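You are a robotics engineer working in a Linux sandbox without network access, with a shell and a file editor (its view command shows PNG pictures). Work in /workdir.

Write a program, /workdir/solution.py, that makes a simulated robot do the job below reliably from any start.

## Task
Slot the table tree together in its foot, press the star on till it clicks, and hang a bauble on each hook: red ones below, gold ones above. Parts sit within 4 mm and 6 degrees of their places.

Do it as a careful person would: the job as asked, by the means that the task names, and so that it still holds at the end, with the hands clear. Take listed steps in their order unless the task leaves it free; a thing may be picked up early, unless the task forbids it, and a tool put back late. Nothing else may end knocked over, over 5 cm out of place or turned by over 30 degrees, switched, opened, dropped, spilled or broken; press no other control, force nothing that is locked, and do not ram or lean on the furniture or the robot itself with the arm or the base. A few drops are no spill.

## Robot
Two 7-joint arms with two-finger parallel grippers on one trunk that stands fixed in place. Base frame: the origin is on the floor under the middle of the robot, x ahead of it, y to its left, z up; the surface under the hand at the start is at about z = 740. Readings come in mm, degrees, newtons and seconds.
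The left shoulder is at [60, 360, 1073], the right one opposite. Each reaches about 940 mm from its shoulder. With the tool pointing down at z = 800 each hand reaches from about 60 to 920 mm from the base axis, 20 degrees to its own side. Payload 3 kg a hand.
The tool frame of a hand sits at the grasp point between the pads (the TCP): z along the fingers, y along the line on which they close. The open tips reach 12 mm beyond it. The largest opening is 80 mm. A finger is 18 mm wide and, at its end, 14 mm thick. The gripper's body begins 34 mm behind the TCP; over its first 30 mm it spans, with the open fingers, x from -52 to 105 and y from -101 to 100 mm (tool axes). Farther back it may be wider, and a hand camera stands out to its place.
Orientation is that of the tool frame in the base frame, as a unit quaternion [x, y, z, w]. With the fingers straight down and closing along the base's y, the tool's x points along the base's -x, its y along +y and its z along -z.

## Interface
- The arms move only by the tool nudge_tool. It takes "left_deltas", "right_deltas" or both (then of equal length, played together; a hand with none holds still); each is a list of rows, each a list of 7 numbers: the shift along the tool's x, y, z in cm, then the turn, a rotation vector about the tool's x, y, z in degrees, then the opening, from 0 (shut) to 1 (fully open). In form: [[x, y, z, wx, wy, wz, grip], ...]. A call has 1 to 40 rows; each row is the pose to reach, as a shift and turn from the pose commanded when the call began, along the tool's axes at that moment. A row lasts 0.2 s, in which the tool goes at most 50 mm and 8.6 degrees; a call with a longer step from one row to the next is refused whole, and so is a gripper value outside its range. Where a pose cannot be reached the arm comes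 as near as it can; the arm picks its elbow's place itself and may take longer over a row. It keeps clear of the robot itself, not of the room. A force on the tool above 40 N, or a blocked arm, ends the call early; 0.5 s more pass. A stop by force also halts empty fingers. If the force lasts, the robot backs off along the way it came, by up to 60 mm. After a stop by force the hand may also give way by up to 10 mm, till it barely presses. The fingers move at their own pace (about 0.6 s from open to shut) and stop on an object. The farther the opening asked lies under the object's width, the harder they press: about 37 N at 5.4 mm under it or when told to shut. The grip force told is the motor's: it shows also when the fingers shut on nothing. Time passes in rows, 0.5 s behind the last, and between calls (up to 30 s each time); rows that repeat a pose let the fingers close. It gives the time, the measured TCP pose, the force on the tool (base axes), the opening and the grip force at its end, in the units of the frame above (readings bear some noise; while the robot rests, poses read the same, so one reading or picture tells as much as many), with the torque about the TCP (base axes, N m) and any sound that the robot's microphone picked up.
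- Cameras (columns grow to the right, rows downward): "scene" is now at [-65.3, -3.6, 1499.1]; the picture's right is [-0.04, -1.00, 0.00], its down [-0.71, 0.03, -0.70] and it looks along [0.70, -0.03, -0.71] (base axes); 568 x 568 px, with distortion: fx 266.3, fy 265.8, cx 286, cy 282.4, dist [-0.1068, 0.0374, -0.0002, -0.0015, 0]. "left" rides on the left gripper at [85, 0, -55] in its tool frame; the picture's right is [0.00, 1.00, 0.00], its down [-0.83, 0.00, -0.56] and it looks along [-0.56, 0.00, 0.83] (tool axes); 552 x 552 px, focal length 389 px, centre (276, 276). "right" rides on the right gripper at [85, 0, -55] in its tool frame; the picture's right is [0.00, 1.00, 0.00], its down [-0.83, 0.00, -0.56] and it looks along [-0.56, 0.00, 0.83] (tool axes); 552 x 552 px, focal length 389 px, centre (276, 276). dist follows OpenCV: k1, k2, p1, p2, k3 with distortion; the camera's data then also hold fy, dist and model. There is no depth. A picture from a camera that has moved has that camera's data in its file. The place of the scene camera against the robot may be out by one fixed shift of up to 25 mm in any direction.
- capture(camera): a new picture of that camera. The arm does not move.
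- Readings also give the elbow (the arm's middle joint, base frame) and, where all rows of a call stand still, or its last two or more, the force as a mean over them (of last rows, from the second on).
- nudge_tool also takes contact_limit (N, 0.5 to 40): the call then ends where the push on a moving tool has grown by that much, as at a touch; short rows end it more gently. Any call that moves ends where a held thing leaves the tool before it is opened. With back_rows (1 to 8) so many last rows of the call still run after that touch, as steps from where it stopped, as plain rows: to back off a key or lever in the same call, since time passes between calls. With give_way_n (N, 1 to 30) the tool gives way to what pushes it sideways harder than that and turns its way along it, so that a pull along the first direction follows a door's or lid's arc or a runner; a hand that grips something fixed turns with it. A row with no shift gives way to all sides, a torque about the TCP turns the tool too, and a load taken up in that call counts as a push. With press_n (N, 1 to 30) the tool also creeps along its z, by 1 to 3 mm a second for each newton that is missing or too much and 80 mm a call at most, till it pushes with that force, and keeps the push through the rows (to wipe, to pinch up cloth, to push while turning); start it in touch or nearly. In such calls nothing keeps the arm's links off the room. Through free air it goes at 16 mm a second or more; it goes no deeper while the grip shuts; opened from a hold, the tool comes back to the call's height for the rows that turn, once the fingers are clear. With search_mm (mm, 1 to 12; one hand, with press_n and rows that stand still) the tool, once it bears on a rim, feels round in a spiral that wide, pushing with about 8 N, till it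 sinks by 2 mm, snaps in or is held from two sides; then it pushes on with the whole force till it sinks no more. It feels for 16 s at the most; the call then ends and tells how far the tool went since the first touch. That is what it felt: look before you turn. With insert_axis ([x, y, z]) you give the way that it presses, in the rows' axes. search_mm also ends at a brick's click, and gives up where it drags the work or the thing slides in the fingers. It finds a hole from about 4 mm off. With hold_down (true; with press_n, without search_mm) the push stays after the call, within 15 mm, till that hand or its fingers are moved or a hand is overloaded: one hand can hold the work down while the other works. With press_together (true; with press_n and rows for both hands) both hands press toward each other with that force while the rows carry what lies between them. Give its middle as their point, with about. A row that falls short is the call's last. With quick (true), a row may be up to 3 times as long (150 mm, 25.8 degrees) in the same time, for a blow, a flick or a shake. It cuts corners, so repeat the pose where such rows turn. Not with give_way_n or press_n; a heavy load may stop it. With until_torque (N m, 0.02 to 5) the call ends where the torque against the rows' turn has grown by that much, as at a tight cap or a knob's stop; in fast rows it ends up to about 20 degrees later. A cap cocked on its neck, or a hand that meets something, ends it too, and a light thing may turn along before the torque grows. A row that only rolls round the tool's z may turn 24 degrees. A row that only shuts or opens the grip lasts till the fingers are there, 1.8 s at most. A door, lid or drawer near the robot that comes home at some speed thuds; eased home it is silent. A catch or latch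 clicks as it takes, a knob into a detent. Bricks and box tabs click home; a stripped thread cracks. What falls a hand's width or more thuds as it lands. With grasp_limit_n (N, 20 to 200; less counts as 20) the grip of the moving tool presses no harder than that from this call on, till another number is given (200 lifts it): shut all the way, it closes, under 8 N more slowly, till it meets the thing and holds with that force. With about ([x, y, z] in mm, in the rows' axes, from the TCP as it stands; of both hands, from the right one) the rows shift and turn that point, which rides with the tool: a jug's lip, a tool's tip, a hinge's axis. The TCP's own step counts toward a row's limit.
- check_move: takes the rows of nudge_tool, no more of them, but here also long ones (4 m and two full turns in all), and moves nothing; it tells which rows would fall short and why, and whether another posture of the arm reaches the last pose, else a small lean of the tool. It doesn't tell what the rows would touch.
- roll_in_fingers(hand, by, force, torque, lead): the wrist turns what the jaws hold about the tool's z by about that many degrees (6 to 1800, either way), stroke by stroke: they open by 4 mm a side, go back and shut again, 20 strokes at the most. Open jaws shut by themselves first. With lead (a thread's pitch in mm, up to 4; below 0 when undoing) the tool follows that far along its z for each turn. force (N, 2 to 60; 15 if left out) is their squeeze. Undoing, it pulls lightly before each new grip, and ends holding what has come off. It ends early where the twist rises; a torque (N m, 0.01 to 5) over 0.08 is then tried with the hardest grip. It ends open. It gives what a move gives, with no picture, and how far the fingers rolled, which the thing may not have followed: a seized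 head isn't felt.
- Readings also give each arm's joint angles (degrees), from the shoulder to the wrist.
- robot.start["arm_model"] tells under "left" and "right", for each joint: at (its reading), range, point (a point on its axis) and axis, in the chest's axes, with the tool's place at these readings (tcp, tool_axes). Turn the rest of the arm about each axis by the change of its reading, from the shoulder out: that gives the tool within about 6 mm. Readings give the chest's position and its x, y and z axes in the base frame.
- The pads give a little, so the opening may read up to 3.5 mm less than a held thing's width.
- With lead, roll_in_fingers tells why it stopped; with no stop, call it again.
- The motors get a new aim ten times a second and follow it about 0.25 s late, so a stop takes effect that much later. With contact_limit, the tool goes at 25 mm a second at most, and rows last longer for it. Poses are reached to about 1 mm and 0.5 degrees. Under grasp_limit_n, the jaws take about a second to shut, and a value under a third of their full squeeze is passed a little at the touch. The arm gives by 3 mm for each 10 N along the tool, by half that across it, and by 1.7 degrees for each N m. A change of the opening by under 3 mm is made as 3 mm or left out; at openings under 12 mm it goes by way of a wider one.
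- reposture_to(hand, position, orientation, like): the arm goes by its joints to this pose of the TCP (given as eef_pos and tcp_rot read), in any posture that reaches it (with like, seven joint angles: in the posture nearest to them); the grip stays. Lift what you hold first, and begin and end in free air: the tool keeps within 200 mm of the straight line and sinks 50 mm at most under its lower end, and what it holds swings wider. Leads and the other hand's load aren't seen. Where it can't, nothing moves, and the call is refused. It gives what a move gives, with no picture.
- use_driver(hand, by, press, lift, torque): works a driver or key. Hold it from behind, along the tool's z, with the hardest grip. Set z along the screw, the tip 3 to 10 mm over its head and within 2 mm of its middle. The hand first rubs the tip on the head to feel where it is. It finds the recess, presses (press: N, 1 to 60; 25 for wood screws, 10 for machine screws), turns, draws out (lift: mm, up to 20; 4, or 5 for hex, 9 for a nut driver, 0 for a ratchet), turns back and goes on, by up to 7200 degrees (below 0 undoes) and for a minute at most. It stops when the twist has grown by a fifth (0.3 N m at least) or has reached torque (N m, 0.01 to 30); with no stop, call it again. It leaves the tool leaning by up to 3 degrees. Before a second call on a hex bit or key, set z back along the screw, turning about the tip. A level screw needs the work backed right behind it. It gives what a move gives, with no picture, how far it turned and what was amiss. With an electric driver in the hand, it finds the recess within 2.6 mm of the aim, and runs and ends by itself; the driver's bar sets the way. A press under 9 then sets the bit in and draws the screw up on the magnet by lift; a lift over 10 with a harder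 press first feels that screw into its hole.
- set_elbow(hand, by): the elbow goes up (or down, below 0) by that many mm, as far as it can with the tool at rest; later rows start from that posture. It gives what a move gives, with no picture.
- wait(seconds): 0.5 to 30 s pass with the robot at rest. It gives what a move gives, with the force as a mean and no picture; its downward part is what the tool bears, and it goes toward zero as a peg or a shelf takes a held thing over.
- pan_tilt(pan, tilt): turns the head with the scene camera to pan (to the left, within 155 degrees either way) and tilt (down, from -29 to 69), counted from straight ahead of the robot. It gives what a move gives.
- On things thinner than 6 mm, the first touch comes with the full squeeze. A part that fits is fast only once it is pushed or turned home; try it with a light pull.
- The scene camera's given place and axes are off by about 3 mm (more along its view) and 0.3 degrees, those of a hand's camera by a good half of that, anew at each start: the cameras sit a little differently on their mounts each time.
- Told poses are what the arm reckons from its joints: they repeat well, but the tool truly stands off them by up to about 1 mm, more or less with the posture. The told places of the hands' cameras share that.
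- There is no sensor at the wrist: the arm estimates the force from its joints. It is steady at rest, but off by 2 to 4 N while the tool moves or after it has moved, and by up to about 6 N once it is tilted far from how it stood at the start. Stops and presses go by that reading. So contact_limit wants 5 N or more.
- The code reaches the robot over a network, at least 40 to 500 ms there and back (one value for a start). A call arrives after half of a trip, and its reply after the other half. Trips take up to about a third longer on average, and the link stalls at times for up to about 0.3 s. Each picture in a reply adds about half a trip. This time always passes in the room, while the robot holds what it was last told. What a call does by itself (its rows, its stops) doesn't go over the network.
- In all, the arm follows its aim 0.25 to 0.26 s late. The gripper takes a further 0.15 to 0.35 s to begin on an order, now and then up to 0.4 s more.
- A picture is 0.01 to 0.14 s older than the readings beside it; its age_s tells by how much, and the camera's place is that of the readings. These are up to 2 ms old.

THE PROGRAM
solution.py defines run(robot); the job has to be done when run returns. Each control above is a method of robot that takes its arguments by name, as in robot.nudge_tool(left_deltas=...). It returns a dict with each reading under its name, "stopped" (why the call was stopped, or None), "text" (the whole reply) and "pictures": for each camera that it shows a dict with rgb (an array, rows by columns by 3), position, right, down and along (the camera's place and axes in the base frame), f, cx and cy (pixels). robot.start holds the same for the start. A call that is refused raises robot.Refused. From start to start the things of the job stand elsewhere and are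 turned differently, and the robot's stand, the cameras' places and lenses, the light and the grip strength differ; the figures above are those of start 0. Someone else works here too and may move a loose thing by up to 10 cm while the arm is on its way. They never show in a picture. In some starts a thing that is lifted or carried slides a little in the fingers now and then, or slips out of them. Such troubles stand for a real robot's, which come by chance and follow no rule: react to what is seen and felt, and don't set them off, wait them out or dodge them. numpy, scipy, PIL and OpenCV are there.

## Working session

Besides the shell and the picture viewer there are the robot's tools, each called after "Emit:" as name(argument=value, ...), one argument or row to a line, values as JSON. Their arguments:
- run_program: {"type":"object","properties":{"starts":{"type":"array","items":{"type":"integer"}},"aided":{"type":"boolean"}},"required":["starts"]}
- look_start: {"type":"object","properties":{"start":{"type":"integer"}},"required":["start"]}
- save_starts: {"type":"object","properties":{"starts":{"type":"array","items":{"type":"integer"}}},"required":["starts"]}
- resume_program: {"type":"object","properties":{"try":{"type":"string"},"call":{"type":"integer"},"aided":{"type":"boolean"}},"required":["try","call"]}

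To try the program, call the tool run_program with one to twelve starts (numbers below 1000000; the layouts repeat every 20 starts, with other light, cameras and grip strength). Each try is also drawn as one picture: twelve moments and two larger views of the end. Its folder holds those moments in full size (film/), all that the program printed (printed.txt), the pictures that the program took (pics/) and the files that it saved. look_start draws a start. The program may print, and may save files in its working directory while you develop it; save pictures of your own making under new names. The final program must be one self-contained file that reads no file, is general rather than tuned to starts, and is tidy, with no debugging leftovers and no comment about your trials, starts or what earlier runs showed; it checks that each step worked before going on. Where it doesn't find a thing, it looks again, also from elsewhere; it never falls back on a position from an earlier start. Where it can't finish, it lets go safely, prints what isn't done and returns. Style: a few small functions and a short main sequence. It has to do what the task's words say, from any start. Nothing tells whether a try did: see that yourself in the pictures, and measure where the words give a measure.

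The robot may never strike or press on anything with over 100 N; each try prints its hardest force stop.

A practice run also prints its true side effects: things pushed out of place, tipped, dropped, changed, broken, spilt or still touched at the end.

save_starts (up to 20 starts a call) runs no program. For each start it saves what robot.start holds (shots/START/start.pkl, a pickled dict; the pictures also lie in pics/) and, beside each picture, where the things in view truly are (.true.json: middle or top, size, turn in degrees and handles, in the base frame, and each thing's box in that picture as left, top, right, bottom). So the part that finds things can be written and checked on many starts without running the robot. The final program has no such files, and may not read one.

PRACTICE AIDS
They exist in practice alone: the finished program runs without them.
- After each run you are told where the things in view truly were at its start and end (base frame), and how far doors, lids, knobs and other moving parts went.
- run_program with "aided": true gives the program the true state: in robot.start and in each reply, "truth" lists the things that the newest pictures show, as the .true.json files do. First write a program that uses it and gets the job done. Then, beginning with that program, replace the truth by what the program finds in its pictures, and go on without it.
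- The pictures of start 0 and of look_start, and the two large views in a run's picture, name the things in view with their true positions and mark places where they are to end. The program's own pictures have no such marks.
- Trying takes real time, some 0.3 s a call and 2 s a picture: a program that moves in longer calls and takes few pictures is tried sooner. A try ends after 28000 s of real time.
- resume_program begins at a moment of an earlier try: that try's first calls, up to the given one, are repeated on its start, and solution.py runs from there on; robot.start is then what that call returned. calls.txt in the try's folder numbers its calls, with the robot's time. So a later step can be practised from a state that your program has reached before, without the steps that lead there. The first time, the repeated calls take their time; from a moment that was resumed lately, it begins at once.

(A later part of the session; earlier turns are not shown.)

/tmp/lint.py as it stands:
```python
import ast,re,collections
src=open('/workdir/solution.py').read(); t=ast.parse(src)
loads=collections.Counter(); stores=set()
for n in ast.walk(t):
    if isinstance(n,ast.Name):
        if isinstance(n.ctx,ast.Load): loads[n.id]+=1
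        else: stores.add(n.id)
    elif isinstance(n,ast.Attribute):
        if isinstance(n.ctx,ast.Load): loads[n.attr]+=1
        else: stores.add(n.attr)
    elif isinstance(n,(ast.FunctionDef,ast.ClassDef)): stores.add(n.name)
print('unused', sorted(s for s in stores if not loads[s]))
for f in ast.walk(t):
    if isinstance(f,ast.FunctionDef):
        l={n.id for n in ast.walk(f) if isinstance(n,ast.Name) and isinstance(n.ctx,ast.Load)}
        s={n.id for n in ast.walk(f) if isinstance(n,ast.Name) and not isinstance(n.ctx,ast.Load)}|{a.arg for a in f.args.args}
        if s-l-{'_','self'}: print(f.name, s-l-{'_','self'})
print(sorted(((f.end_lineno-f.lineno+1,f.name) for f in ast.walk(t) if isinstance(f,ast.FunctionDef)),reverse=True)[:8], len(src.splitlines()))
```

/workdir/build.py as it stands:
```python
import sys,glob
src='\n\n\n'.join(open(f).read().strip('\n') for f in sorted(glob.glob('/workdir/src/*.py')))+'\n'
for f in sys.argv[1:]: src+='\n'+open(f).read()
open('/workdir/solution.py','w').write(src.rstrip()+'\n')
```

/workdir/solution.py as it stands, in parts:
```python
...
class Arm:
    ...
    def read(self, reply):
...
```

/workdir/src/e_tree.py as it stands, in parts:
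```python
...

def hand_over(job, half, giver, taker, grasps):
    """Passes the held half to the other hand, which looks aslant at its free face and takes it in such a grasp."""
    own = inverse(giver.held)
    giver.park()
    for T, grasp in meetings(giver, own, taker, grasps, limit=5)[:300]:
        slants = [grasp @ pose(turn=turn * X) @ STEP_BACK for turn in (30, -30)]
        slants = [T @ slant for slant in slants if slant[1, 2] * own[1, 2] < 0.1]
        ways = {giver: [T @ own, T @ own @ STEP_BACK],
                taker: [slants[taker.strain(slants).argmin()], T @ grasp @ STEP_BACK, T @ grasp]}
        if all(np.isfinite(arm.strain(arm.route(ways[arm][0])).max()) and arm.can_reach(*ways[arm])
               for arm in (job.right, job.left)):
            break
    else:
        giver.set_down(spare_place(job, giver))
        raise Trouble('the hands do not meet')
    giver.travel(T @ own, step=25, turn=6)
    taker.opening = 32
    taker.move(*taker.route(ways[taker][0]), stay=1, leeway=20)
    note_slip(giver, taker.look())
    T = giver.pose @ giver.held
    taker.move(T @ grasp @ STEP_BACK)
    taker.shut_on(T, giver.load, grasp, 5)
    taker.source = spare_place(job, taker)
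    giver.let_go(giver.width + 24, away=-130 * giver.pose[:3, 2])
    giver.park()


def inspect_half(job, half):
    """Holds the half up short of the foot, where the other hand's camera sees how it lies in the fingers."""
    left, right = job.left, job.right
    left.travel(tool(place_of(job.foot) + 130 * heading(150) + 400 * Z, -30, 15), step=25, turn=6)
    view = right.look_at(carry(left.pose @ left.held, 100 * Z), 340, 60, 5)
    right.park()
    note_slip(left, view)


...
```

```bash
cd /workdir && sed -i 's/hand_over(job, half, /hand_over(job, /; s/inspect_half(job, half)/inspect_half(job)/' src/e_tree.py && cp -r src src_bak14 && python build.py && awk 'length>120' solution.py; python /tmp/lint.py; python -c "import ast;ast.parse(open('solution.py').read())"; cp solution.py final_candidate4.py; sed -n 1,530p solution.py
```

```text
unused ['_', '__init__', 'run']
[(33, 'trace'), (33, 'fit'), (29, 'guess_poses'), (27, 'press_star'), (26, 'spot_sheets'), (26, 'move_tree'), (25, 'hand_over'), (24, 'take_bauble')] 1909
"""Slots the table tree together, presses its star on and hangs its six baubles.

The parts are found by fitting their outlines to pictures of the hand cameras. The left hand slots the halves into the
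foot; the right one presses the star on, turns each side of the tree toward itself and hangs the baubles. Each step is
checked, and done afresh if it went wrong; a part that has slipped is looked for and picked up again.

Lengths are in mm and angles in degrees. A pose is a 4 x 4 matrix in the base frame.
"""
import copy
import itertools

import cv2
import numpy as np
from scipy.spatial import KDTree
from scipy.spatial.transform import Rotation

# ---------------------------------------------------------------- geometry

X, Y, Z = np.eye(3)
CORNERS = np.array(list(itertools.product((-1, 1), repeat=3)))
RANDOM = np.random.default_rng(0)


def unit(v):
    return v / np.linalg.norm(v, axis=-1, keepdims=True)


def heading(angle):
    return np.array([np.cos(np.radians(angle)), np.sin(np.radians(angle)), 0.0])


def bearing(v):
    return np.degrees(np.arctan2(v[1], v[0]))


def wrap(angle, period=360):
    return (angle + period / 2) % period - period / 2


def pose(place=(0, 0, 0), turn=(0, 0, 0)):
    """The pose with this place and this rotation vector."""
    T = np.eye(4)
    T[:3, :3] = Rotation.from_rotvec(np.radians(turn)).as_matrix()
    T[:3, 3] = place
    return T


def random_poses(n, place, spread):
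    """Poses that are turned anyhow and scattered about this place."""
    poses = np.tile(np.eye(4), (n, 1, 1))
    poses[:, :3, :3] = Rotation.from_quat(RANDOM.normal(size=(n, 4))).as_matrix()
    poses[:, :3, 3] = RANDOM.normal(place, spread, (n, 3))
    return poses


def upright(place, yaw):
    return pose(place, yaw * Z)


def place_of(T):
    return T[:3, 3]


def yaw_of(T):
    return bearing(T[:3, 0])


def turn_of(T):
    return np.degrees(Rotation.from_matrix(T[:3, :3]).as_rotvec())


def tilt_of(T):
    return np.degrees(np.arccos(np.clip(T[2, 2], -1, 1)))


def inverse(T):
    return np.linalg.inv(T)


def carry(T, points):
    return points @ T[:3, :3].T + T[:3, 3]


def shifted(T, by):
    return pose(by) @ T


def turned(T, angle, pivot):
    """This pose, turned about the upright through the pivot."""
    return upright(pivot, angle) @ shifted(T, -pivot)


def apart(A, B):
    """Distance and angle between two poses."""
    D = inverse(A) @ B
    return np.linalg.norm(place_of(D)), np.linalg.norm(turn_of(D))


def gap(a, b):
    """The least distance between two sets of points."""
    return KDTree(a).query(b)[0].min()


def between(start, ways, step, turn):
    """Poses from start through ways, at most step mm and turn degrees apart."""
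    out = []
    for goal in ways:
        far, angle = apart(start, goal)
        D = inverse(start) @ goal
        n = int(max(1, np.ceil(far / step), np.ceil(angle / turn)))
        out += [start @ pose(place_of(D) * k / n, turn_of(D) * k / n) for k in range(1, n + 1)]
        start = goal
    return out


def tool(place, yaw, lean):
    """Tool pose that faces yaw with the camera behind, the fingers swung forward from straight down by lean."""
    return upright(place, yaw) @ pose(turn=(180 - lean) * Y)


# ---------------------------------------------------------------- the parts

class Sheet:
    """An outline in the x-z plane with a thickness along y, told from its surroundings by a colour."""

    def __init__(self, loops, thickness, colour, spacing, face_only=False):
        self.loops = [np.insert(np.array(loop, float), 1, 0, axis=1) for loop in loops]
        self.half, self.colour, self.face_only = thickness / 2, colour, face_only
        points, along = [], []
        for loop in self.loops:
            for a, b in zip(loop, np.roll(loop, -1, axis=0)):
                n = max(1, int(np.linalg.norm(b - a) / spacing))
                points += [a + (b - a) * (k + 0.5) / n for k in range(n)]
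                along += [unit(b - a)] * n
        self.points, self.along = np.array(points), np.array(along)
        self.outward = np.cross(Y, self.along)
        self.bulk = np.vstack([self.loops[0] + side * self.half * Y for side in (1, -1)])

    def covers(self, T):
        """Whether this pose lies well inside the outline."""
        return cv2.pointPolygonTest(np.float32(self.loops[0][:, ::2]), (T[0, 3], T[2, 3]), True) > 1.5

    def edges(self, eye):
        """Points of the outline as seen from eye, with its direction and the way out of the colour."""
        side = np.full(len(self.points), np.sign(eye[1]))
        if not self.face_only:
            side[np.sum((eye - self.points) * self.outward, axis=1) > 0] *= -1
        points = self.points + np.outer(side * self.half, Y)
        facing = np.abs(unit(eye - points)[:, 1]) > (0.12 if self.face_only else 0)
        return points[facing], self.along[facing], self.outward[facing]


class Ball:
    def __init__(self, radius, colour):
        self.radius, self.colour = radius, colour
        self.bulk = radius * unit(np.array([way for way in itertools.product((-1, 0, 1), repeat=3) if any(way)]))

    def edges(self, eye):
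        sight, sine = unit(eye), self.radius / np.linalg.norm(eye)
        a = unit(np.cross(sight, [0.31, 0.17, 0.93]))
        b = np.cross(sight, a)
        angles = np.linspace(0, 2 * np.pi, 48, endpoint=False)[:, None]
        outward = a * np.cos(angles) + b * np.sin(angles)
        return self.radius * (sine * sight + np.sqrt(1 - sine ** 2) * outward), np.cross(sight, outward), outward


class Tube:
    """The lower end of an upright tube, seen from above or from the side."""

    def __init__(self, radius, height, colour):
        self.radius, self.height, self.colour = radius, height, colour
        self.bulk = CORNERS * (radius, radius, height) + height * Z

    def edges(self, eye):
        wide = np.degrees(np.arccos(self.radius / max(np.linalg.norm(eye[:2]), self.radius)))
        sides = [(heading(bearing(eye) + a), z) for a in (wide, -wide) for z in np.arange(1.5, self.height, 0.7)]
        rim = [heading(bearing(eye) + a) for a in range(-50, 51, 10)]
        edges = [(self.radius * out + z * Z, Z, out) for out, z in sides]
        edges += [(self.radius * out, np.cross(Z, out), -Z) for out in rim]
        return map(np.array, zip(*edges))


def mirrored(right, left):
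    return right + [(-x, z) for x, z in reversed(left)]


def circle(radius, n):
    return [tuple(radius * heading(360 * k / n)[:2]) for k in range(n)]


def hook(tip, z):
    return [(tip, z), (tip, z + 7), (tip - 3, z + 7), (tip - 3, z + 4), (tip - 11, z + 4), (tip - 11, z + 7)]


# A half's frame lies under the middle of its trunk, with x toward its hooks.
TRUNK, CROWN = [(20.5, 0), (22, 2), (22, 66)], [(18, 166), (34, 166), (7, 200)]
HOOKED = TRUNK + hook(83.5, 66) + [(57.8, 73), (26, 126)] + hook(69.5, 126) + [(42.75, 133)] + CROWN
PLAIN = TRUNK + [(62, 66), (26, 126), (48, 126)] + CROWN
TOP_SLOT, LOW_SLOT = [(4.8, 200), (2.8, 196), (2.8, 100)], [(2.8, 100), (2.8, 4), (4.8, 0)]
PEG = [(2.5, 200), (2.5, 211), (1.5, 212)]
FOUR = Sheet([mirrored(HOOKED + TOP_SLOT, HOOKED + TOP_SLOT)], 5, 'green', 3, True)
TWO = Sheet([mirrored(LOW_SLOT + HOOKED + PEG, LOW_SLOT + PLAIN + PEG)], 5, 'green', 3, True)
NOTCH = {'red': np.array([76.5, 0, 70]), 'gold': np.array([62.5, 0, 130])}
HOOK_TIP = Sheet([[(2.5, 0), (2.5, 7), (-2.5, 7), (-2.5, 0)]], 0, 'light', 0.5)
TREE_TOP, PEG_TOP = 200, 212

# The rack's frame lies under its middle, level with the floor of its slots.
RACK_BLOCK = CORNERS * (105, 85, 12)
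IN_RACK = {FOUR: pose((16, 40, 0)), TWO: pose((-16, -40, 0))}
IN_FOOT = {FOUR: pose(), TWO: pose(turn=-90 * Z)}

# The foot's frame lies in the middle of its cross, level with the floor of its slots.
FOOT_HALF, FOOT_DEPTH = 50, 15
FOOT_BLOCK = CORNERS * (FOOT_HALF, FOOT_HALF, FOOT_DEPTH)
CROSS = [(2.75, -22.5), (2.75, -2.75), (22.5, -2.75), (22.5, 2.75), (2.75, 2.75), (2.75, 22.5)]
FOOT_TOP = Sheet([mirrored([(50, -50), (50, 50)], [(50, -50), (50, 50)]), mirrored(CROSS, CROSS)[::-1]],
                 0, 'white', 2.5, True)

# The star's frame lies under its socket; a bauble's lies in its ball, with x along its ring's axis.
STAR_POINTS = [tuple((10.8 if k % 2 == 0 else 24) * heading(36 * k - 90)[:2] + (0, 34)) for k in range(10)]
STAR, SOCKET = Sheet([STAR_POINTS], 8, 'gold', 2), Tube(7, 11, 'gold')
STAR_SHADOW = Sheet([[(7, 0), (7, 18.9), *STAR_POINTS[1:], (-7, 18.9), (-7, 0)]], 8, 'gold', 3)
RING = Sheet([circle(10, 32), circle(7.5, 24)[::-1]], 3, 'gold', 3)
LIGHT_RING = Sheet([circle(10, 48), circle(7.5, 48)[::-1]], 3, 'light', 3)
RING_HOLE, BALL_DROP, BALL_RADIUS = 7.5, 23.3, 12.8
RING_PLACE = pose(BALL_DROP * Z, 90 * Z)
BALLS = {colour: Ball(BALL_RADIUS, colour) for colour in NOTCH}

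# The board's frame lies in the middle of its top.
BOARD_BLOCK, SEAT_HEIGHT, STAR_SEAT = CORNERS * (95, 95, 8) - 8 * Z, 10, (0, 60, 0)
BOARD_PEG = CORNERS * (3, 3, 12) + STAR_SEAT
SEATS = {'red': np.array([(0, 0, 0), (60, -60, 0), (-60, -60, 0)]),
         'gold': np.array([(60, 0, 0), (-60, 0, 0), (0, -60, 0)])}

# A model is a list of shapes, each with its pose in the thing's frame.
FOOT_MODEL = [(FOOT_TOP, pose((0, 0, FOOT_DEPTH), 90 * X))]
STAR_MODEL = [(STAR, pose()), (SOCKET, pose())]
RING_ON_GREEN = [(LIGHT_RING, pose(turn=90 * Z)), (Ball(BALL_RADIUS, 'light'), pose(-BALL_DROP * Z))]
NOTCH_MODEL = [(HOOK_TIP, pose((7, 0, -4), 90 * Z))]
TABLE_Z = 740
RACK_Z, FOOT_Z, BOARD_Z = TABLE_Z + 4, TABLE_Z + 6, TABLE_Z + 16
BALL_Z = BOARD_Z + SEAT_HEIGHT


def model(*shapes):
    return [(shape, pose()) for shape in shapes]


def bulk_of(shapes, T):
    """Points round each shape of a thing at this pose."""
    return [carry(T @ local, shape.bulk) for shape, local in shapes]


def rim_of(half, T):
    """Points round each bit of the outline of a half at this pose."""
    return list(carry(T, half.points[:, None] + CORNERS * (1, 4, 0)))


def bauble_model(colour):
    return [(BALLS[colour], pose()), (RING, RING_PLACE)]


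# ---------------------------------------------------------------- vision

CONTRAST = {'green': 0.10, 'light': 0.10, 'white': 0.10, 'gold': 0.08, 'red': 0.15}
WARM_WHITE = np.array([1.02, 1, 0.95])


class View:
    """A picture, its camera and a map for each colour of the parts. The gains take out its colour cast."""

    def __init__(self, picture, mount=None, gains=1):
        axes = Rotation.from_matrix(np.transpose([picture[k] for k in ('right', 'down', 'along')]))
        self.told = pose(picture['position'], np.degrees(axes.as_rotvec()))
        self.pose = self.told if mount is None else self.told @ mount
        self.focal = np.array([picture['f'], picture.get('fy', picture['f'])])
        self.centre = np.array([picture['cx'], picture['cy']]) - 0.5
        self.dist = np.array(picture.get('dist', np.zeros(5)), float)
        self.raw = cv2.GaussianBlur(np.asarray(picture['rgb'], np.float32), (0, 0), 0.6)
        rgb = self.raw * np.float32(gains)
        r, g, b = cv2.split(np.log(rgb + 8))
        self.maps = {'green': -rgb[..., 0] / 128, 'light': rgb[..., 0] / 128, 'white': rgb[..., 2] / 128,
                     'red': r - g, 'gold': g - b - 0.6 * (r - g)}
        self.masks = {'green': (r - g < -0.13) & (g - b > 0.13),
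                      'white': (r - b < np.percentile(r - b, 35) + 0.15) & (rgb[..., 2] > 60),
                      'red': r - g > 0.62, 'gold': (self.maps['gold'] > 0.39) & (r - g > -0.05)}
        self.tinged = dict(self.masks, green=(r - g < 0.1) & (g - b > 0.1 + np.minimum(r - g, 0)), light=r - g > -0.05)
        self.blind = np.zeros(rgb.shape[:2], np.uint8)

    def project(self, points, camera=None):
        camera = self.pose if camera is None else camera
        p = (points - place_of(camera)) @ camera[:3, :3]
        x, y = np.moveaxis(p[..., :2] / np.maximum(p[..., 2:], 5), -1, 0)
        if self.dist.any():
            k1, k2, p1, p2, k3 = self.dist
            s = np.minimum(x * x + y * y, 3)
            g = 1 + s * (k1 + s * (k2 + s * k3))
            x, y = x * g + 2 * p1 * x * y + p2 * (s + 2 * x * x), y * g + p1 * (s + 2 * y * y) + 2 * p2 * x * y
        return np.stack([x, y], axis=-1) * self.focal + self.centre

    def at_height(self, pixel, z):
        """The point at height z that shows at this pixel."""
        xy = (np.array(pixel, float) - self.centre) / self.focal
        xy = cv2.undistortPoints(xy.reshape(1, 1, 2), np.eye(3), self.dist).ravel()
        ray = self.pose[:3, :3] @ np.append(xy, 1)
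        return place_of(self.pose) + ray * (z - self.pose[2, 3]) / min(ray[2], -1e-3)

    def scale(self, point):
        """Pixels per mm at this point."""
        return self.focal[0] / max((point - place_of(self.pose)) @ self.pose[:3, 2], 20)

    def silhouette(self, sheet, T):
        mask = np.zeros_like(self.blind)
        front, back = (self.project(carry(T, sheet.loops[0] + side * sheet.half * Y)) for side in (1, -1))
        for polygon in (front, back, (front + back) / 2):
            cv2.fillPoly(mask, [np.int32(polygon.round())], 1)
        return mask

    def hide(self, points):
        """Marks the convex hull of these points as covered."""
        cv2.fillPoly(self.blind, [cv2.convexHull(np.int32(self.project(points)))], 1)

    def hide_thing(self, shapes, T):
        for points in bulk_of(shapes, T):
            self.hide((points[:, None] + 2 * CORNERS).reshape(-1, 3))


def sample(image, pixels, border=0.0):
    pixels = np.float32(pixels)
    grid = pixels.reshape(len(pixels), -1, 2)
    values = cv2.remap(np.float32(image), grid[..., 0], grid[..., 1], cv2.INTER_LINEAR, borderValue=border)
    return values.reshape(pixels.shape[:-1])


def white_balance(views, foot):
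    """The gains under which the foot's top shows as a warm white, from where it is least overexposed."""
    top = carry(foot, np.array([36 * heading(angle) + FOOT_DEPTH * Z for angle in range(0, 360, 10)]))
    seen = 1 + np.hstack([[sample(layer, view.project(top)) for layer in cv2.split(view.raw)] for view in views]).T
    seen = seen[seen.max(axis=1) <= max(248, np.percentile(seen.max(axis=1), 25))]
    return WARM_WHITE / np.median(seen / seen[:, 1:2], axis=0)


def in_sight(view, points, covers):
    """Which points lie in the picture, free of what is hidden there and of the covering sheets."""
    pixels = view.project(points)
    free = sample(view.blind, pixels, 1.0) == 0
    free &= np.all((pixels > 3) & (pixels < np.array(view.blind.shape[::-1]) - 4), axis=1)
    for sheet, T in covers:
        eye, y = carry(inverse(T), place_of(view.pose))[1], carry(inverse(T), points)[:, 1]
        behind = (y * eye < 0) | (np.abs(y) < 8) | (abs(eye) < 8)
        free &= ~(behind & (sample(cv2.dilate(view.silhouette(sheet, T), np.ones((7, 7))), pixels) > 0))
    return free


def trace(view, shapes, T, reach, covers, floor, swell=0):
    """Looks for the model's edges within reach (mm) of where pose T puts them, swollen by so many pixels.

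    Gives the model's points, the edge normals in the picture, and how far along these the edge lies (or NaN).
    """
    found = [(np.zeros((0, 3)), np.zeros((0, 2)), np.zeros(0))]
    for shape, local in shapes:
        S = T @ local
        points, along, outward = shape.edges(carry(inverse(S), place_of(view.pose)))
        if not len(points):
            continue
        keep = in_sight(view, carry(S, points), covers) & (carry(S, points)[:, 2] > floor)
        if not keep.any():
            continue
        points, along, outward = points[keep], along[keep], outward[keep]
        pixels = view.project(carry(S, points))
        tangent = unit(view.project(carry(S, points + 0.1 * along)) - pixels + 1e-9)
        normal = tangent[:, ::-1] * (1, -1)
        normal *= np.sign(np.sum((view.project(carry(S, points + 0.1 * outward)) - pixels) * normal, 1))[:, None]
        pixels, span = pixels + swell * normal, np.ceil(max(reach * view.scale(place_of(S)), 2))
        steps = np.arange(-span - 2.5, span + 3, 0.5)
        line = pixels[:, None] + steps[:, None] * normal[:, None]
        values = sum(sample(view.maps[shape.colour], line + k * tangent[:, None], np.nan) for k in (-1, 0, 1)) / 3
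        drop = np.nan_to_num(values[:, :-4] - values[:, 4:])
        inside = sum(sample(view.tinged[shape.colour], line[:, 3:-3] - k * normal[:, None]) for k in (1, 2, 3)) > 0.4
        steps, peak = steps[3:-3], drop[:, 1:-1]
        good = (peak >= drop[:, :-2]) & (peak > drop[:, 2:]) & (peak > CONTRAST[shape.colour]) & inside
        rows, best = np.arange(len(peak)), np.argmax(good * peak / (1 + (steps / span) ** 2), axis=1)
        a, b, c = (drop[rows, best + k] for k in range(3))
        offset = steps[best] + 0.25 * (a - c) / np.minimum(a - 2 * b + c, -1e-9)
        found.append((carry(local, points), normal,
                      np.where(good[rows, best], np.sum(pixels * normal, axis=1) + offset, np.nan)))
    return [np.concatenate(column) for column in zip(*found)]


def fit(views, shapes, guess, spread, reach, covers=(), floor=TABLE_Z, mount_spread=(0,) * 6):
    """Refines a pose on the edges in the views. Spreads tell how far each of its six parts may be off.

    Gives the pose, the share of the edges in sight that agree with it, and the mount of the views' camera.
    Blur moves all edges in or out alike, which the last of the unknowns takes up.
    """
    spread, x = np.array([*spread, *mount_spread, 1], float), np.zeros(13)
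    free = np.flatnonzero(spread)
    cameras = [view.pose for view in views]

    def poses(x):
        v = x * spread
        return guess @ pose(v[:3], v[3:6]), pose(v[6:9], v[9:12])

    def misses(x):
        T, mount = poses(x)
        each = [np.sum(view.project(carry(T, points), camera @ mount) * normal, axis=1) - edge
                for view, camera, (points, normal, edge) in zip(views, cameras, traces)]
        return np.concatenate(each) + x[12] * spread[12]

    for share in (1, 0.7, 0.4, 0.2, 0.1):
        traces = [trace(view, shapes, poses(x)[0], reach * share, covers, floor, x[12] * spread[12]) for view in views]
        softness = max(0.5, 0.3 * reach * share * views[0].scale(place_of(guess)))
        for _ in range(4):
            miss = misses(x)
            seen = np.isfinite(miss)
            slope = np.array([(misses(x + 1e-3 * np.eye(13)[k]) - miss)[seen] * 1e3 for k in free])
            weighted = slope / (1 + (miss[seen] / softness) ** 2) ** 2
            x[free] -= np.linalg.solve(weighted @ slope.T + np.eye(len(free)), weighted @ miss[seen] + x[free])
        for view, camera in zip(views, cameras):
            view.pose = camera @ poses(x)[1]
    agree = np.abs(misses(x)) < max(1.2, 0.7 * views[-1].scale(place_of(guess)))
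    return poses(x)[0], agree.sum() / max(len(agree), 25), inverse(views[0].told) @ views[0].pose


def blobs(view, colour, z):
    """Patches of a colour near the robot: their place if they lie at height z, and their area in square mm."""
    _, _, stats, centres = cv2.connectedComponentsWithStats(np.uint8(view.masks[colour]) & (1 - view.blind))
    found = [(view.at_height(centre, z), area) for centre, area in zip(centres[1:], stats[1:, 4]) if area >= 5]
    return [(p, area / view.scale(p) ** 2) for p, area in found if 200 < p[0] and np.hypot(*p[:2]) < 1150]


def level_grid(z, cell):
    return np.stack(np.meshgrid(np.arange(250, 1100, cell), np.arange(-550, 550, cell), z), axis=-1)[:, :, 0]


def spot_balls(view, colour):
    """Rough centres of the balls of this colour that lie about on the table."""
    grid = level_grid(BALL_Z, 2)
    disc = cv2.getStructuringElement(cv2.MORPH_ELLIPSE, (15, 15))
    filled = cv2.filter2D(sample(view.masks[colour] > view.blind, view.project(grid)), -1, disc / disc.sum())
    filled = cv2.GaussianBlur(filled, (0, 0), 1.5)
    return list(grid[(filled > 0.44) & (filled == cv2.dilate(filled, disc))])


def spot_foot(view):
    """Rough pose of the foot, a white square with a dark cross, and how well it matches."""
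    cell = 2.5
    grid = level_grid(FOOT_Z + FOOT_DEPTH, cell)
    pixels = view.project(grid)
    seen = sample(1 - view.blind, pixels) > 0.99
    light = sample(view.maps['white'], pixels) * seen
    white = sample(view.masks['white'], pixels) * seen
    plan = np.stack(np.meshgrid(*[np.arange(-32, 33) * cell] * 2, 0), axis=-1)[:, :, 0]
    best = (0, None)
    for yaw in range(0, 90, 5):
        far, near = (f(np.abs(carry(upright((0, 0, 0), -yaw), plan)[..., :2]), axis=-1) for f in (np.max, np.min))
        square = cv2.GaussianBlur(np.float32(far < FOOT_HALF), (0, 0), 1)
        cross = cv2.GaussianBlur(np.float32((far < 22.5) & (near < 2.75)), (0, 0), 1)[20:-20, 20:-20]
        score = cv2.matchTemplate(light, -cross, cv2.TM_CCOEFF_NORMED)[20:-20, 20:-20].clip(0)
        score *= cv2.matchTemplate(light + 0.5 * white, square, cv2.TM_CCOEFF_NORMED).clip(0)
        row, column = np.unravel_index(np.argmax(score), score.shape)
        if score[row, column] > best[0]:
            best = (score[row, column], upright(grid[row + 32, column + 32] - FOOT_DEPTH * Z, yaw))
    return best[1], best[0]


def spot_sheets(view, seats, z, middle):
    """Rough poses of upright sheets that stand in these seats at height z, from their colour: the likeliest first."""
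    colour = next(iter(seats)).colour
    mask = np.uint8(view.masks[colour]) & (1 - view.blind)

    def overlap(x, y, yaw):
        drawn = sum(view.silhouette(sheet, upright((x, y, z), yaw) @ seat) for sheet, seat in seats.items()) > 0
        left, top, width, height = cv2.boundingRect(np.uint8(drawn))
        rim = max(width, height) // 8
        box = np.s_[max(top - rim, 0):top + height + rim, max(left - rim, 0):left + width + rim]
        both, either = drawn[box] & mask[box], (drawn[box] | mask[box]) > view.blind[box]
        return np.count_nonzero(both) / (np.count_nonzero(either) + 50)

    def climb(at):
        score, at = overlap(*at), np.array(at)
        for step in (1, 0.5, 0.25, 0.1):
            moves = step * np.vstack([np.eye(3), -np.eye(3)]) * (middle / 6, middle / 6, 16)
            while (best := max((overlap(*(at + move)), tuple(at + move)) for move in moves))[0] > score:
                score, at = best[0], np.array(best[1])
        return score, tuple(at)

    patches = sorted(blobs(view, colour, z + middle), key=lambda blob: -blob[1])[:4]
    seeds = [(*(p + middle / 3 * move)[:2], yaw) for p, _ in patches for yaw in range(0, 360, 20)
             for move in (0 * X, X, -X, Y, -Y)]
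    found = sorted(map(climb, sorted(seeds, key=lambda seed: -overlap(*seed))[:8]), reverse=True)
    return [upright((x, y, z), yaw) for score, (x, y, yaw) in found if score > 0.45]


def guess_poses(views, sheet, local, places, wander):
    """Poses of a thing that lies anyhow at one of these places, from the colour of its sheet: the likeliest first.

    The sheet has the pose local in the thing's frame. Random poses climb to where its outline parts the colours best.
    """
    random, every = np.random.default_rng(0), len(sheet.points) // 60 + 1
    size = np.linalg.norm(carry(local, sheet.points), axis=-1).max()

    def contrast(turns, places, share):
        blur, depth = share * size / 12, max(1, share * np.ptp(sheet.points[:, 2]) / 30)
        probes = [carry(local, (sheet.points + out * depth * sheet.outward)[::every]) for out in (-1.2, 2)]
        points = np.einsum('nij,kpj->nkpi', turns.as_matrix(), probes) + places[:, None, None]
        total = 0.1 * np.minimum(points[:, 0, :, 2].min(axis=1) - TABLE_Z + 2, 0) / blur
        for view in views:
            pixels = view.project(points)
            soft = sample(cv2.GaussianBlur(np.float32(view.masks[sheet.colour]), (0, 0),
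                                           blur * view.scale(places[0])), pixels)
            total += np.mean((soft[:, 0] - soft[:, 1]) * (sample(view.blind, pixels[:, 0], 1.0) == 0), axis=1)
        return total

    turns = Rotation.from_quat(random.normal(size=(3000, 4)))
    places = random.choice(places, 3000) + wander * random.normal(size=(3000, 3))
    for share, kept in zip(np.geomspace(1, 0.15, 12), np.geomspace(120, 8, 12).astype(int)):
        parents = np.argsort(-contrast(turns, places, share))[:kept].repeat(16)
        stir = share * random.normal(size=(2, len(parents), 3)) * (np.arange(len(parents)) % 16 > 0)[:, None]
        turns, places = Rotation.from_rotvec(0.15 * stir[0]) * turns[parents], places[parents] + wander * stir[1]
        best = contrast(turns, places, share).reshape(kept, 16).argmax(axis=1) + 16 * np.arange(kept)
        turns, places = turns[best], places[best]
    return [pose(place, np.degrees(turn)) for place, turn in zip(places, turns.as_rotvec())]


# ---------------------------------------------------------------- the arms

CLEAR_Z, LOW_Z, ELBOW_OUT = TABLE_Z + 290, TABLE_Z + 130, 1275
PLAIN_POSTURE = [0, 0, 0, 115, 0, 65, 10]
CAMERA_TILT = 34.3
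```

Emit:
run_program(
  starts=[3000,3001,3002,3003,3004,3005,3006,3007,3008,3009],
)

```text
start 3000: the program ran to its end; ended at 783 s after 518 calls; force stops 0; side effects: none; picture: runs/114_start3000/film.png
truly, at the start (base frame, mm): tree foot middle [730.0, -47.0, 750.0], turned -164.0 degrees; four-hook tree half middle [837.0, 201.0, 844.0], turned -131.0 degrees; two-hook tree half middle [791.0, 270.0, 850.0], turned -131.0 degrees; hanging bauble middle [489.0, -112.0, 776.0], turned -122.0 degrees; hanging bauble middle [508.0, -194.0, 776.0], turned -122.0 degrees; hanging bauble middle [457.0, -162.0, 776.0], turned -122.0 degrees; hanging bauble middle [540.0, -143.0, 776.0], turned -122.0 degrees; hanging bauble middle [426.0, -213.0, 776.0], turned -122.0 degrees; hanging bauble middle [477.0, -245.0, 776.0], turned -122.0 degrees; tree star middle [559.0, -226.0, 785.0], turned 148.0 degrees; bauble board middle [508.0, -194.0, 751.0], turned -122.0 degrees; tree board middle [818.0, 240.0, 748.0], turned -131.0 degrees
truly, at the end (base frame, mm): tree foot middle [722.0, -33.0, 750.0], turned -163.0 degrees; four-hook tree half middle [721.0, -33.0, 846.0], turned -162.0 degrees; two-hook tree half middle [718.0, -22.0, 852.0], turned 107.0 degrees; hanging bauble middle [648.0, -57.0, 795.0], turned -162.0 degrees; hanging bauble middle [700.0, 40.0, 795.0], turned 107.0 degrees; hanging bauble middle [703.0, 28.0, 855.0], turned 106.0 degrees; hanging bauble middle [662.0, -52.0, 855.0], turned -162.0 degrees; hanging bauble middle [794.0, -9.0, 795.0], turned 18.0 degrees; hanging bauble middle [781.0, -13.0, 855.0], turned 18.0 degrees; tree star middle [721.0, -33.0, 975.0], turned 75.0 degrees; bauble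 board middle [509.0, -195.0, 751.0], turned -122.0 degrees
The tree is done.

start 3001: the program ran to its end; ended at 755 s after 526 calls; force stops 0; side effects: none; picture: runs/114_start3001/film.png
truly, at the start (base frame, mm): tree foot middle [702.0, 13.0, 750.0], turned -148.0 degrees; four-hook tree half middle [923.0, 104.0, 844.0], turned -153.0 degrees; two-hook tree half middle [905.0, 185.0, 850.0], turned -153.0 degrees; hanging bauble middle [460.0, -58.0, 776.0], turned -99.0 degrees; hanging bauble middle [510.0, -126.0, 776.0], turned -99.0 degrees; hanging bauble middle [451.0, -117.0, 776.0], turned -99.0 degrees; hanging bauble middle [520.0, -67.0, 776.0], turned -99.0 degrees; hanging bauble middle [442.0, -176.0, 776.0], turned -99.0 degrees; hanging bauble middle [501.0, -185.0, 776.0], turned -99.0 degrees; tree star middle [570.0, -135.0, 785.0], turned 171.0 degrees; bauble board middle [510.0, -126.0, 751.0], turned -99.0 degrees
truly, at the end (base frame, mm): tree foot middle [703.0, 14.0, 750.0], turned -145.0 degrees; four-hook tree half middle [703.0, 13.0, 846.0], turned -144.0 degrees; two-hook tree half middle [697.0, 23.0, 852.0], turned 124.0 degrees; hanging bauble middle [661.0, 76.0, 795.0], turned 124.0 degrees; hanging bauble middle [641.0, -30.0, 795.0], turned -145.0 degrees; hanging bauble middle [753.0, 49.0, 855.0], turned 36.0 degrees; hanging bauble middle [653.0, -22.0, 855.0], turned -144.0 degrees; hanging bauble middle [765.0, 58.0, 795.0], turned 36.0 degrees; hanging bauble middle [668.0, 65.0, 855.0], turned 124.0 degrees; tree star middle [703.0, 14.0, 975.0], turned 83.0 degrees; bauble board middle [511.0, -126.0, 751.0], turned -99.0 degrees
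The tree is done.

start 3002: the program ran to its end; ended at 881 s after 562 calls; force stops 0; side effects: none; picture: runs/114_start3002/film.png
truly, at the start (base frame, mm): tree foot middle [706.0, 0.0, 750.0], turned -141.0 degrees; four-hook tree half middle [789.0, 175.0, 844.0], turned -149.0 degrees; two-hook tree half middle [766.0, 255.0, 850.0], turned -149.0 degrees; hanging bauble middle [485.0, -49.0, 776.0], turned -129.0 degrees; hanging bauble middle [493.0, -134.0, 776.0], turned -129.0 degrees; hanging bauble middle [447.0, -96.0, 776.0], turned -129.0 degrees; hanging bauble middle [531.0, -87.0, 776.0], turned -129.0 degrees; hanging bauble middle [408.0, -142.0, 776.0], turned -129.0 degrees; hanging bauble middle [455.0, -180.0, 776.0], turned -129.0 degrees; tree star middle [539.0, -172.0, 785.0], turned 141.0 degrees; bauble board middle [493.0, -134.0, 751.0], turned -129.0 degrees; tree board middle [782.0, 218.0, 748.0], turned -149.0 degrees
truly, at the end (base frame, mm): tree foot middle [708.0, -3.0, 750.0], turned -141.0 degrees; four-hook tree half middle [708.0, -3.0, 846.0], turned -140.0 degrees; two-hook tree half middle [701.0, 5.0, 852.0], turned 129.0 degrees; hanging bauble middle [650.0, -52.0, 795.0], turned -137.0 degrees; hanging bauble middle [660.0, 55.0, 795.0], turned 129.0 degrees; hanging bauble middle [669.0, 45.0, 855.0], turned 129.0 degrees; hanging bauble middle [661.0, -43.0, 855.0], turned -137.0 degrees; hanging bauble middle [765.0, 46.0, 795.0], turned 40.0 degrees; hanging bauble middle [755.0, 36.0, 855.0], turned 40.0 degrees; tree star middle [708.0, -3.0, 975.0], turned 78.0 degrees; bauble board middle [493.0, -134.0, 751.0], turned -129.0 degrees
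slot_half: the half jams
The tree is done.

start 3003: the program ran to its end; ended at 827 s after 510 calls; force stops 0; side effects: none; picture: runs/114_start3003/film.png
truly, at the start (base frame, mm): tree foot middle [754.0, 6.0, 750.0], turned -130.0 degrees; four-hook tree half middle [846.0, 214.0, 844.0], turned -116.0 degrees; two-hook tree half middle [784.0, 268.0, 850.0], turned -116.0 degrees; hanging bauble middle [422.0, -43.0, 776.0], turned -119.0 degrees; hanging bauble middle [445.0, -125.0, 776.0], turned -119.0 degrees; hanging bauble middle [393.0, -95.0, 776.0], turned -119.0 degrees; hanging bauble middle [474.0, -73.0, 776.0], turned -119.0 degrees; hanging bauble middle [363.0, -148.0, 776.0], turned -119.0 degrees; hanging bauble middle [415.0, -177.0, 776.0], turned -119.0 degrees; tree star middle [497.0, -155.0, 785.0], turned 151.0 degrees; bauble board middle [445.0, -125.0, 751.0], turned -119.0 degrees; tree board middle [818.0, 246.0, 748.0], turned -116.0 degrees
truly, at the end (base frame, mm): tree foot middle [750.0, 1.0, 750.0], turned -147.0 degrees; four-hook tree half middle [750.0, 1.0, 846.0], turned -147.0 degrees; two-hook tree half middle [744.0, 10.0, 852.0], turned 122.0 degrees; hanging bauble middle [687.0, -39.0, 795.0], turned -148.0 degrees; hanging bauble middle [711.0, 65.0, 795.0], turned 122.0 degrees; hanging bauble middle [719.0, 52.0, 855.0], turned 122.0 degrees; hanging bauble middle [697.0, -32.0, 855.0], turned -145.0 degrees; hanging bauble middle [813.0, 42.0, 795.0], turned 33.0 degrees; hanging bauble middle [802.0, 35.0, 855.0], turned 33.0 degrees; tree star middle [750.0, 1.0, 975.0], turned 60.0 degrees; bauble board middle [445.0, -125.0, 751.0], turned -119.0 degrees
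The tree is done.

start 3004: the program ran to its end; ended at 823 s after 498 calls; force stops 0; side effects: none; picture: runs/114_start3004/film.png
truly, at the start (base frame, mm): tree foot middle [722.0, 8.0, 750.0], turned -146.0 degrees; four-hook tree half middle [858.0, 118.0, 844.0], turned -167.0 degrees; two-hook tree half middle [861.0, 201.0, 850.0], turned -167.0 degrees; hanging bauble middle [605.0, -95.0, 776.0], turned -154.0 degrees; hanging bauble middle [577.0, -175.0, 776.0], turned -154.0 degrees; hanging bauble middle [551.0, -121.0, 776.0], turned -154.0 degrees; hanging bauble middle [631.0, -149.0, 776.0], turned -154.0 degrees; hanging bauble middle [497.0, -147.0, 776.0], turned -154.0 degrees; hanging bauble middle [523.0, -201.0, 776.0], turned -154.0 degrees; tree star middle [604.0, -229.0, 785.0], turned 116.0 degrees; bauble board middle [577.0, -175.0, 751.0], turned -154.0 degrees; tree board middle [865.0, 161.0, 748.0], turned -167.0 degrees
truly, at the end (base frame, mm): tree foot middle [723.0, 3.0, 750.0], turned -146.0 degrees; four-hook tree half middle [723.0, 3.0, 846.0], turned -145.0 degrees; two-hook tree half middle [717.0, 13.0, 852.0], turned 124.0 degrees; hanging bauble middle [660.0, -40.0, 795.0], turned -146.0 degrees; hanging bauble middle [681.0, 66.0, 795.0], turned 124.0 degrees; hanging bauble middle [689.0, 53.0, 855.0], turned 124.0 degrees; hanging bauble middle [673.0, -31.0, 855.0], turned -144.0 degrees; hanging bauble middle [785.0, 46.0, 795.0], turned 35.0 degrees; hanging bauble middle [774.0, 38.0, 855.0], turned 35.0 degrees; tree star middle [723.0, 4.0, 975.0], turned 80.0 degrees; bauble board middle [577.0, -175.0, 751.0], turned -154.0 degrees
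The tree is done.

start 3005: the program ran to its end; ended at 764 s after 502 calls; force stops 0; side effects: none; picture: runs/114_start3005/film.png
truly, at the start (base frame, mm): tree foot middle [700.0, 18.0, 750.0], turned -148.0 degrees; four-hook tree half middle [871.0, 138.0, 844.0], turned -164.0 degrees; two-hook tree half middle [869.0, 220.0, 850.0], turned -164.0 degrees; hanging bauble middle [501.0, -26.0, 776.0], turned -150.0 degrees; hanging bauble middle [479.0, -108.0, 776.0], turned -150.0 degrees; hanging bauble middle [449.0, -56.0, 776.0], turned -150.0 degrees; hanging bauble middle [531.0, -79.0, 776.0], turned -150.0 degrees; hanging bauble middle [397.0, -86.0, 776.0], turned -150.0 degrees; hanging bauble middle [426.0, -138.0, 776.0], turned -150.0 degrees; tree star middle [508.0, -160.0, 785.0], turned 120.0 degrees; bauble board middle [479.0, -108.0, 751.0], turned -150.0 degrees; tree board middle [875.0, 180.0, 748.0], turned -164.0 degrees
truly, at the end (base frame, mm): tree foot middle [697.0, 15.0, 750.0], turned -139.0 degrees; four-hook tree half middle [698.0, 15.0, 846.0], turned -138.0 degrees; two-hook tree half middle [690.0, 23.0, 852.0], turned 131.0 degrees; hanging bauble middle [642.0, -36.0, 795.0], turned -137.0 degrees; hanging bauble middle [647.0, 73.0, 795.0], turned 131.0 degrees; hanging bauble middle [656.0, 62.0, 855.0], turned 131.0 degrees; hanging bauble middle [650.0, -28.0, 855.0], turned -140.0 degrees; hanging bauble middle [754.0, 66.0, 795.0], turned 43.0 degrees; hanging bauble middle [744.0, 57.0, 855.0], turned 42.0 degrees; tree star middle [697.0, 15.0, 975.0], turned 89.0 degrees; bauble board middle [478.0, -108.0, 751.0], turned -150.0 degrees
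The tree is done.

start 3006: the program ran to its end; ended at 753 s after 506 calls; force stops 0; side effects: none; picture: runs/114_start3006/film.png
truly, at the start (base frame, mm): tree foot middle [709.0, -24.0, 750.0], turned -155.0 degrees; four-hook tree half middle [836.0, 122.0, 844.0], turned -165.0 degrees; two-hook tree half middle [835.0, 205.0, 850.0], turned -165.0 degrees; hanging bauble middle [515.0, -55.0, 776.0], turned -120.0 degrees; hanging bauble middle [538.0, -136.0, 776.0], turned -120.0 degrees; hanging bauble middle [486.0, -107.0, 776.0], turned -120.0 degrees; hanging bauble middle [567.0, -84.0, 776.0], turned -120.0 degrees; hanging bauble middle [456.0, -159.0, 776.0], turned -120.0 degrees; hanging bauble middle [508.0, -189.0, 776.0], turned -120.0 degrees; tree star middle [590.0, -166.0, 785.0], turned 150.0 degrees; bauble board middle [538.0, -136.0, 751.0], turned -120.0 degrees; tree board middle [840.0, 165.0, 748.0], turned -165.0 degrees
truly, at the end (base frame, mm): tree foot middle [707.0, -26.0, 750.0], turned -148.0 degrees; four-hook tree half middle [707.0, -26.0, 846.0], turned -148.0 degrees; two-hook tree half middle [702.0, -18.0, 852.0], turned 122.0 degrees; hanging bauble middle [644.0, -66.0, 795.0], turned -148.0 degrees; hanging bauble middle [668.0, 37.0, 795.0], turned 122.0 degrees; hanging bauble middle [675.0, 25.0, 855.0], turned 121.0 degrees; hanging bauble middle [657.0, -59.0, 855.0], turned -146.0 degrees; hanging bauble middle [771.0, 14.0, 795.0], turned 33.0 degrees; hanging bauble middle [760.0, 6.0, 855.0], turned 32.0 degrees; tree star middle [707.0, -27.0, 975.0], turned 84.0 degrees; bauble board middle [538.0, -136.0, 751.0], turned -120.0 degrees
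The tree is done.

start 3007: the program ran to its end; ended at 880 s after 532 calls; force stops 0; side effects: none; picture: runs/114_start3007/film.png
truly, at the start (base frame, mm): tree foot middle [677.0, 4.0, 750.0], turned -114.0 degrees; four-hook tree half middle [930.0, 73.0, 844.0], turned -146.0 degrees; two-hook tree half middle [904.0, 152.0, 850.0], turned -146.0 degrees; hanging bauble middle [525.0, -77.0, 776.0], turned -118.0 degrees; hanging bauble middle [549.0, -158.0, 776.0], turned -118.0 degrees; hanging bauble middle [496.0, -130.0, 776.0], turned -118.0 degrees; hanging bauble middle [577.0, -105.0, 776.0], turned -118.0 degrees; hanging bauble middle [468.0, -182.0, 776.0], turned -118.0 degrees; hanging bauble middle [521.0, -211.0, 776.0], turned -118.0 degrees; tree star middle [602.0, -187.0, 785.0], turned 152.0 degrees; bauble board middle [549.0, -158.0, 751.0], turned -118.0 degrees
truly, at the end (base frame, mm): tree foot middle [680.0, 5.0, 750.0], turned -116.0 degrees; four-hook tree half middle [680.0, 5.0, 846.0], turned -116.0 degrees; two-hook tree half middle [670.0, 10.0, 852.0], turned 155.0 degrees; hanging bauble middle [646.0, -63.0, 795.0], turned -116.0 degrees; hanging bauble middle [612.0, 37.0, 795.0], turned 155.0 degrees; hanging bauble middle [622.0, 32.0, 855.0], turned 155.0 degrees; hanging bauble middle [652.0, -51.0, 855.0], turned -113.0 degrees; hanging bauble middle [714.0, 75.0, 795.0], turned 64.0 degrees; hanging bauble middle [707.0, 60.0, 855.0], turned 64.0 degrees; tree star middle [680.0, 5.0, 975.0], turned 79.0 degrees; bauble board middle [550.0, -159.0, 751.0], turned -118.0 degrees
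The tree is done.

start 3008: the program ran to its end; ended at 975 s after 514 calls; force stops 0; side effects: none; picture: runs/114_start3008/film.png
truly, at the start (base frame, mm): tree foot middle [713.0, -29.0, 750.0], turned -129.0 degrees; four-hook tree half middle [886.0, 94.0, 844.0], turned -146.0 degrees; two-hook tree half middle [859.0, 172.0, 850.0], turned -146.0 degrees; hanging bauble middle [422.0, -13.0, 776.0], turned -133.0 degrees; hanging bauble middle [426.0, -98.0, 776.0], turned -133.0 degrees; hanging bauble middle [382.0, -57.0, 776.0], turned -133.0 degrees; hanging bauble middle [466.0, -54.0, 776.0], turned -133.0 degrees; hanging bauble middle [341.0, -101.0, 776.0], turned -133.0 degrees; hanging bauble middle [385.0, -142.0, 776.0], turned -133.0 degrees; tree star middle [470.0, -138.0, 785.0], turned 137.0 degrees; bauble board middle [426.0, -98.0, 751.0], turned -133.0 degrees
truly, at the end (base frame, mm): tree foot middle [710.0, -28.0, 750.0], turned -143.0 degrees; four-hook tree half middle [710.0, -28.0, 846.0], turned -143.0 degrees; two-hook tree half middle [704.0, -19.0, 852.0], turned 126.0 degrees; hanging bauble middle [651.0, -73.0, 795.0], turned -143.0 degrees; hanging bauble middle [667.0, 33.0, 795.0], turned 126.0 degrees; hanging bauble middle [675.0, 21.0, 855.0], turned 126.0 degrees; hanging bauble middle [662.0, -64.0, 855.0], turned -143.0 degrees; hanging bauble middle [770.0, 18.0, 795.0], turned 39.0 degrees; hanging bauble middle [760.0, 10.0, 855.0], turned 38.0 degrees; tree star middle [710.0, -28.0, 975.0], turned 61.0 degrees; bauble board middle [426.0, -98.0, 751.0], turned -133.0 degrees
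The tree is done.

start 3009: the program ran to its end; ended at 899 s after 541 calls; force stops 0; side effects: none; picture: runs/114_start3009/film.png
truly, at the start (base frame, mm): tree foot middle [733.0, 24.0, 750.0], turned -152.0 degrees; four-hook tree half middle [926.0, 101.0, 844.0], turned -127.0 degrees; two-hook tree half middle [875.0, 166.0, 850.0], turned -127.0 degrees; hanging bauble middle [506.0, -48.0, 776.0], turned -141.0 degrees; hanging bauble middle [497.0, -133.0, 776.0], turned -141.0 degrees; hanging bauble middle [459.0, -86.0, 776.0], turned -141.0 degrees; hanging bauble middle [544.0, -95.0, 776.0], turned -141.0 degrees; hanging bauble middle [412.0, -123.0, 776.0], turned -141.0 degrees; hanging bauble middle [450.0, -170.0, 776.0], turned -141.0 degrees; tree star middle [534.0, -180.0, 785.0], turned 129.0 degrees; bauble board middle [497.0, -133.0, 751.0], turned -141.0 degrees
truly, at the end (base frame, mm): tree foot middle [734.0, 31.0, 750.0], turned -153.0 degrees; four-hook tree half middle [734.0, 31.0, 846.0], turned -153.0 degrees; two-hook tree half middle [729.0, 40.0, 852.0], turned 118.0 degrees; hanging bauble middle [666.0, -5.0, 795.0], turned -153.0 degrees; hanging bauble middle [699.0, 97.0, 795.0], turned 118.0 degrees; hanging bauble middle [706.0, 85.0, 855.0], turned 118.0 degrees; hanging bauble middle [679.0, 3.0, 855.0], turned -152.0 degrees; hanging bauble middle [800.0, 65.0, 795.0], turned 27.0 degrees; hanging bauble middle [789.0, 59.0, 855.0], turned 27.0 degrees; tree star middle [734.0, 31.0, 975.0], turned 79.0 degrees; bauble board middle [497.0, -133.0, 751.0], turned -141.0 degrees
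The tree is done.
```

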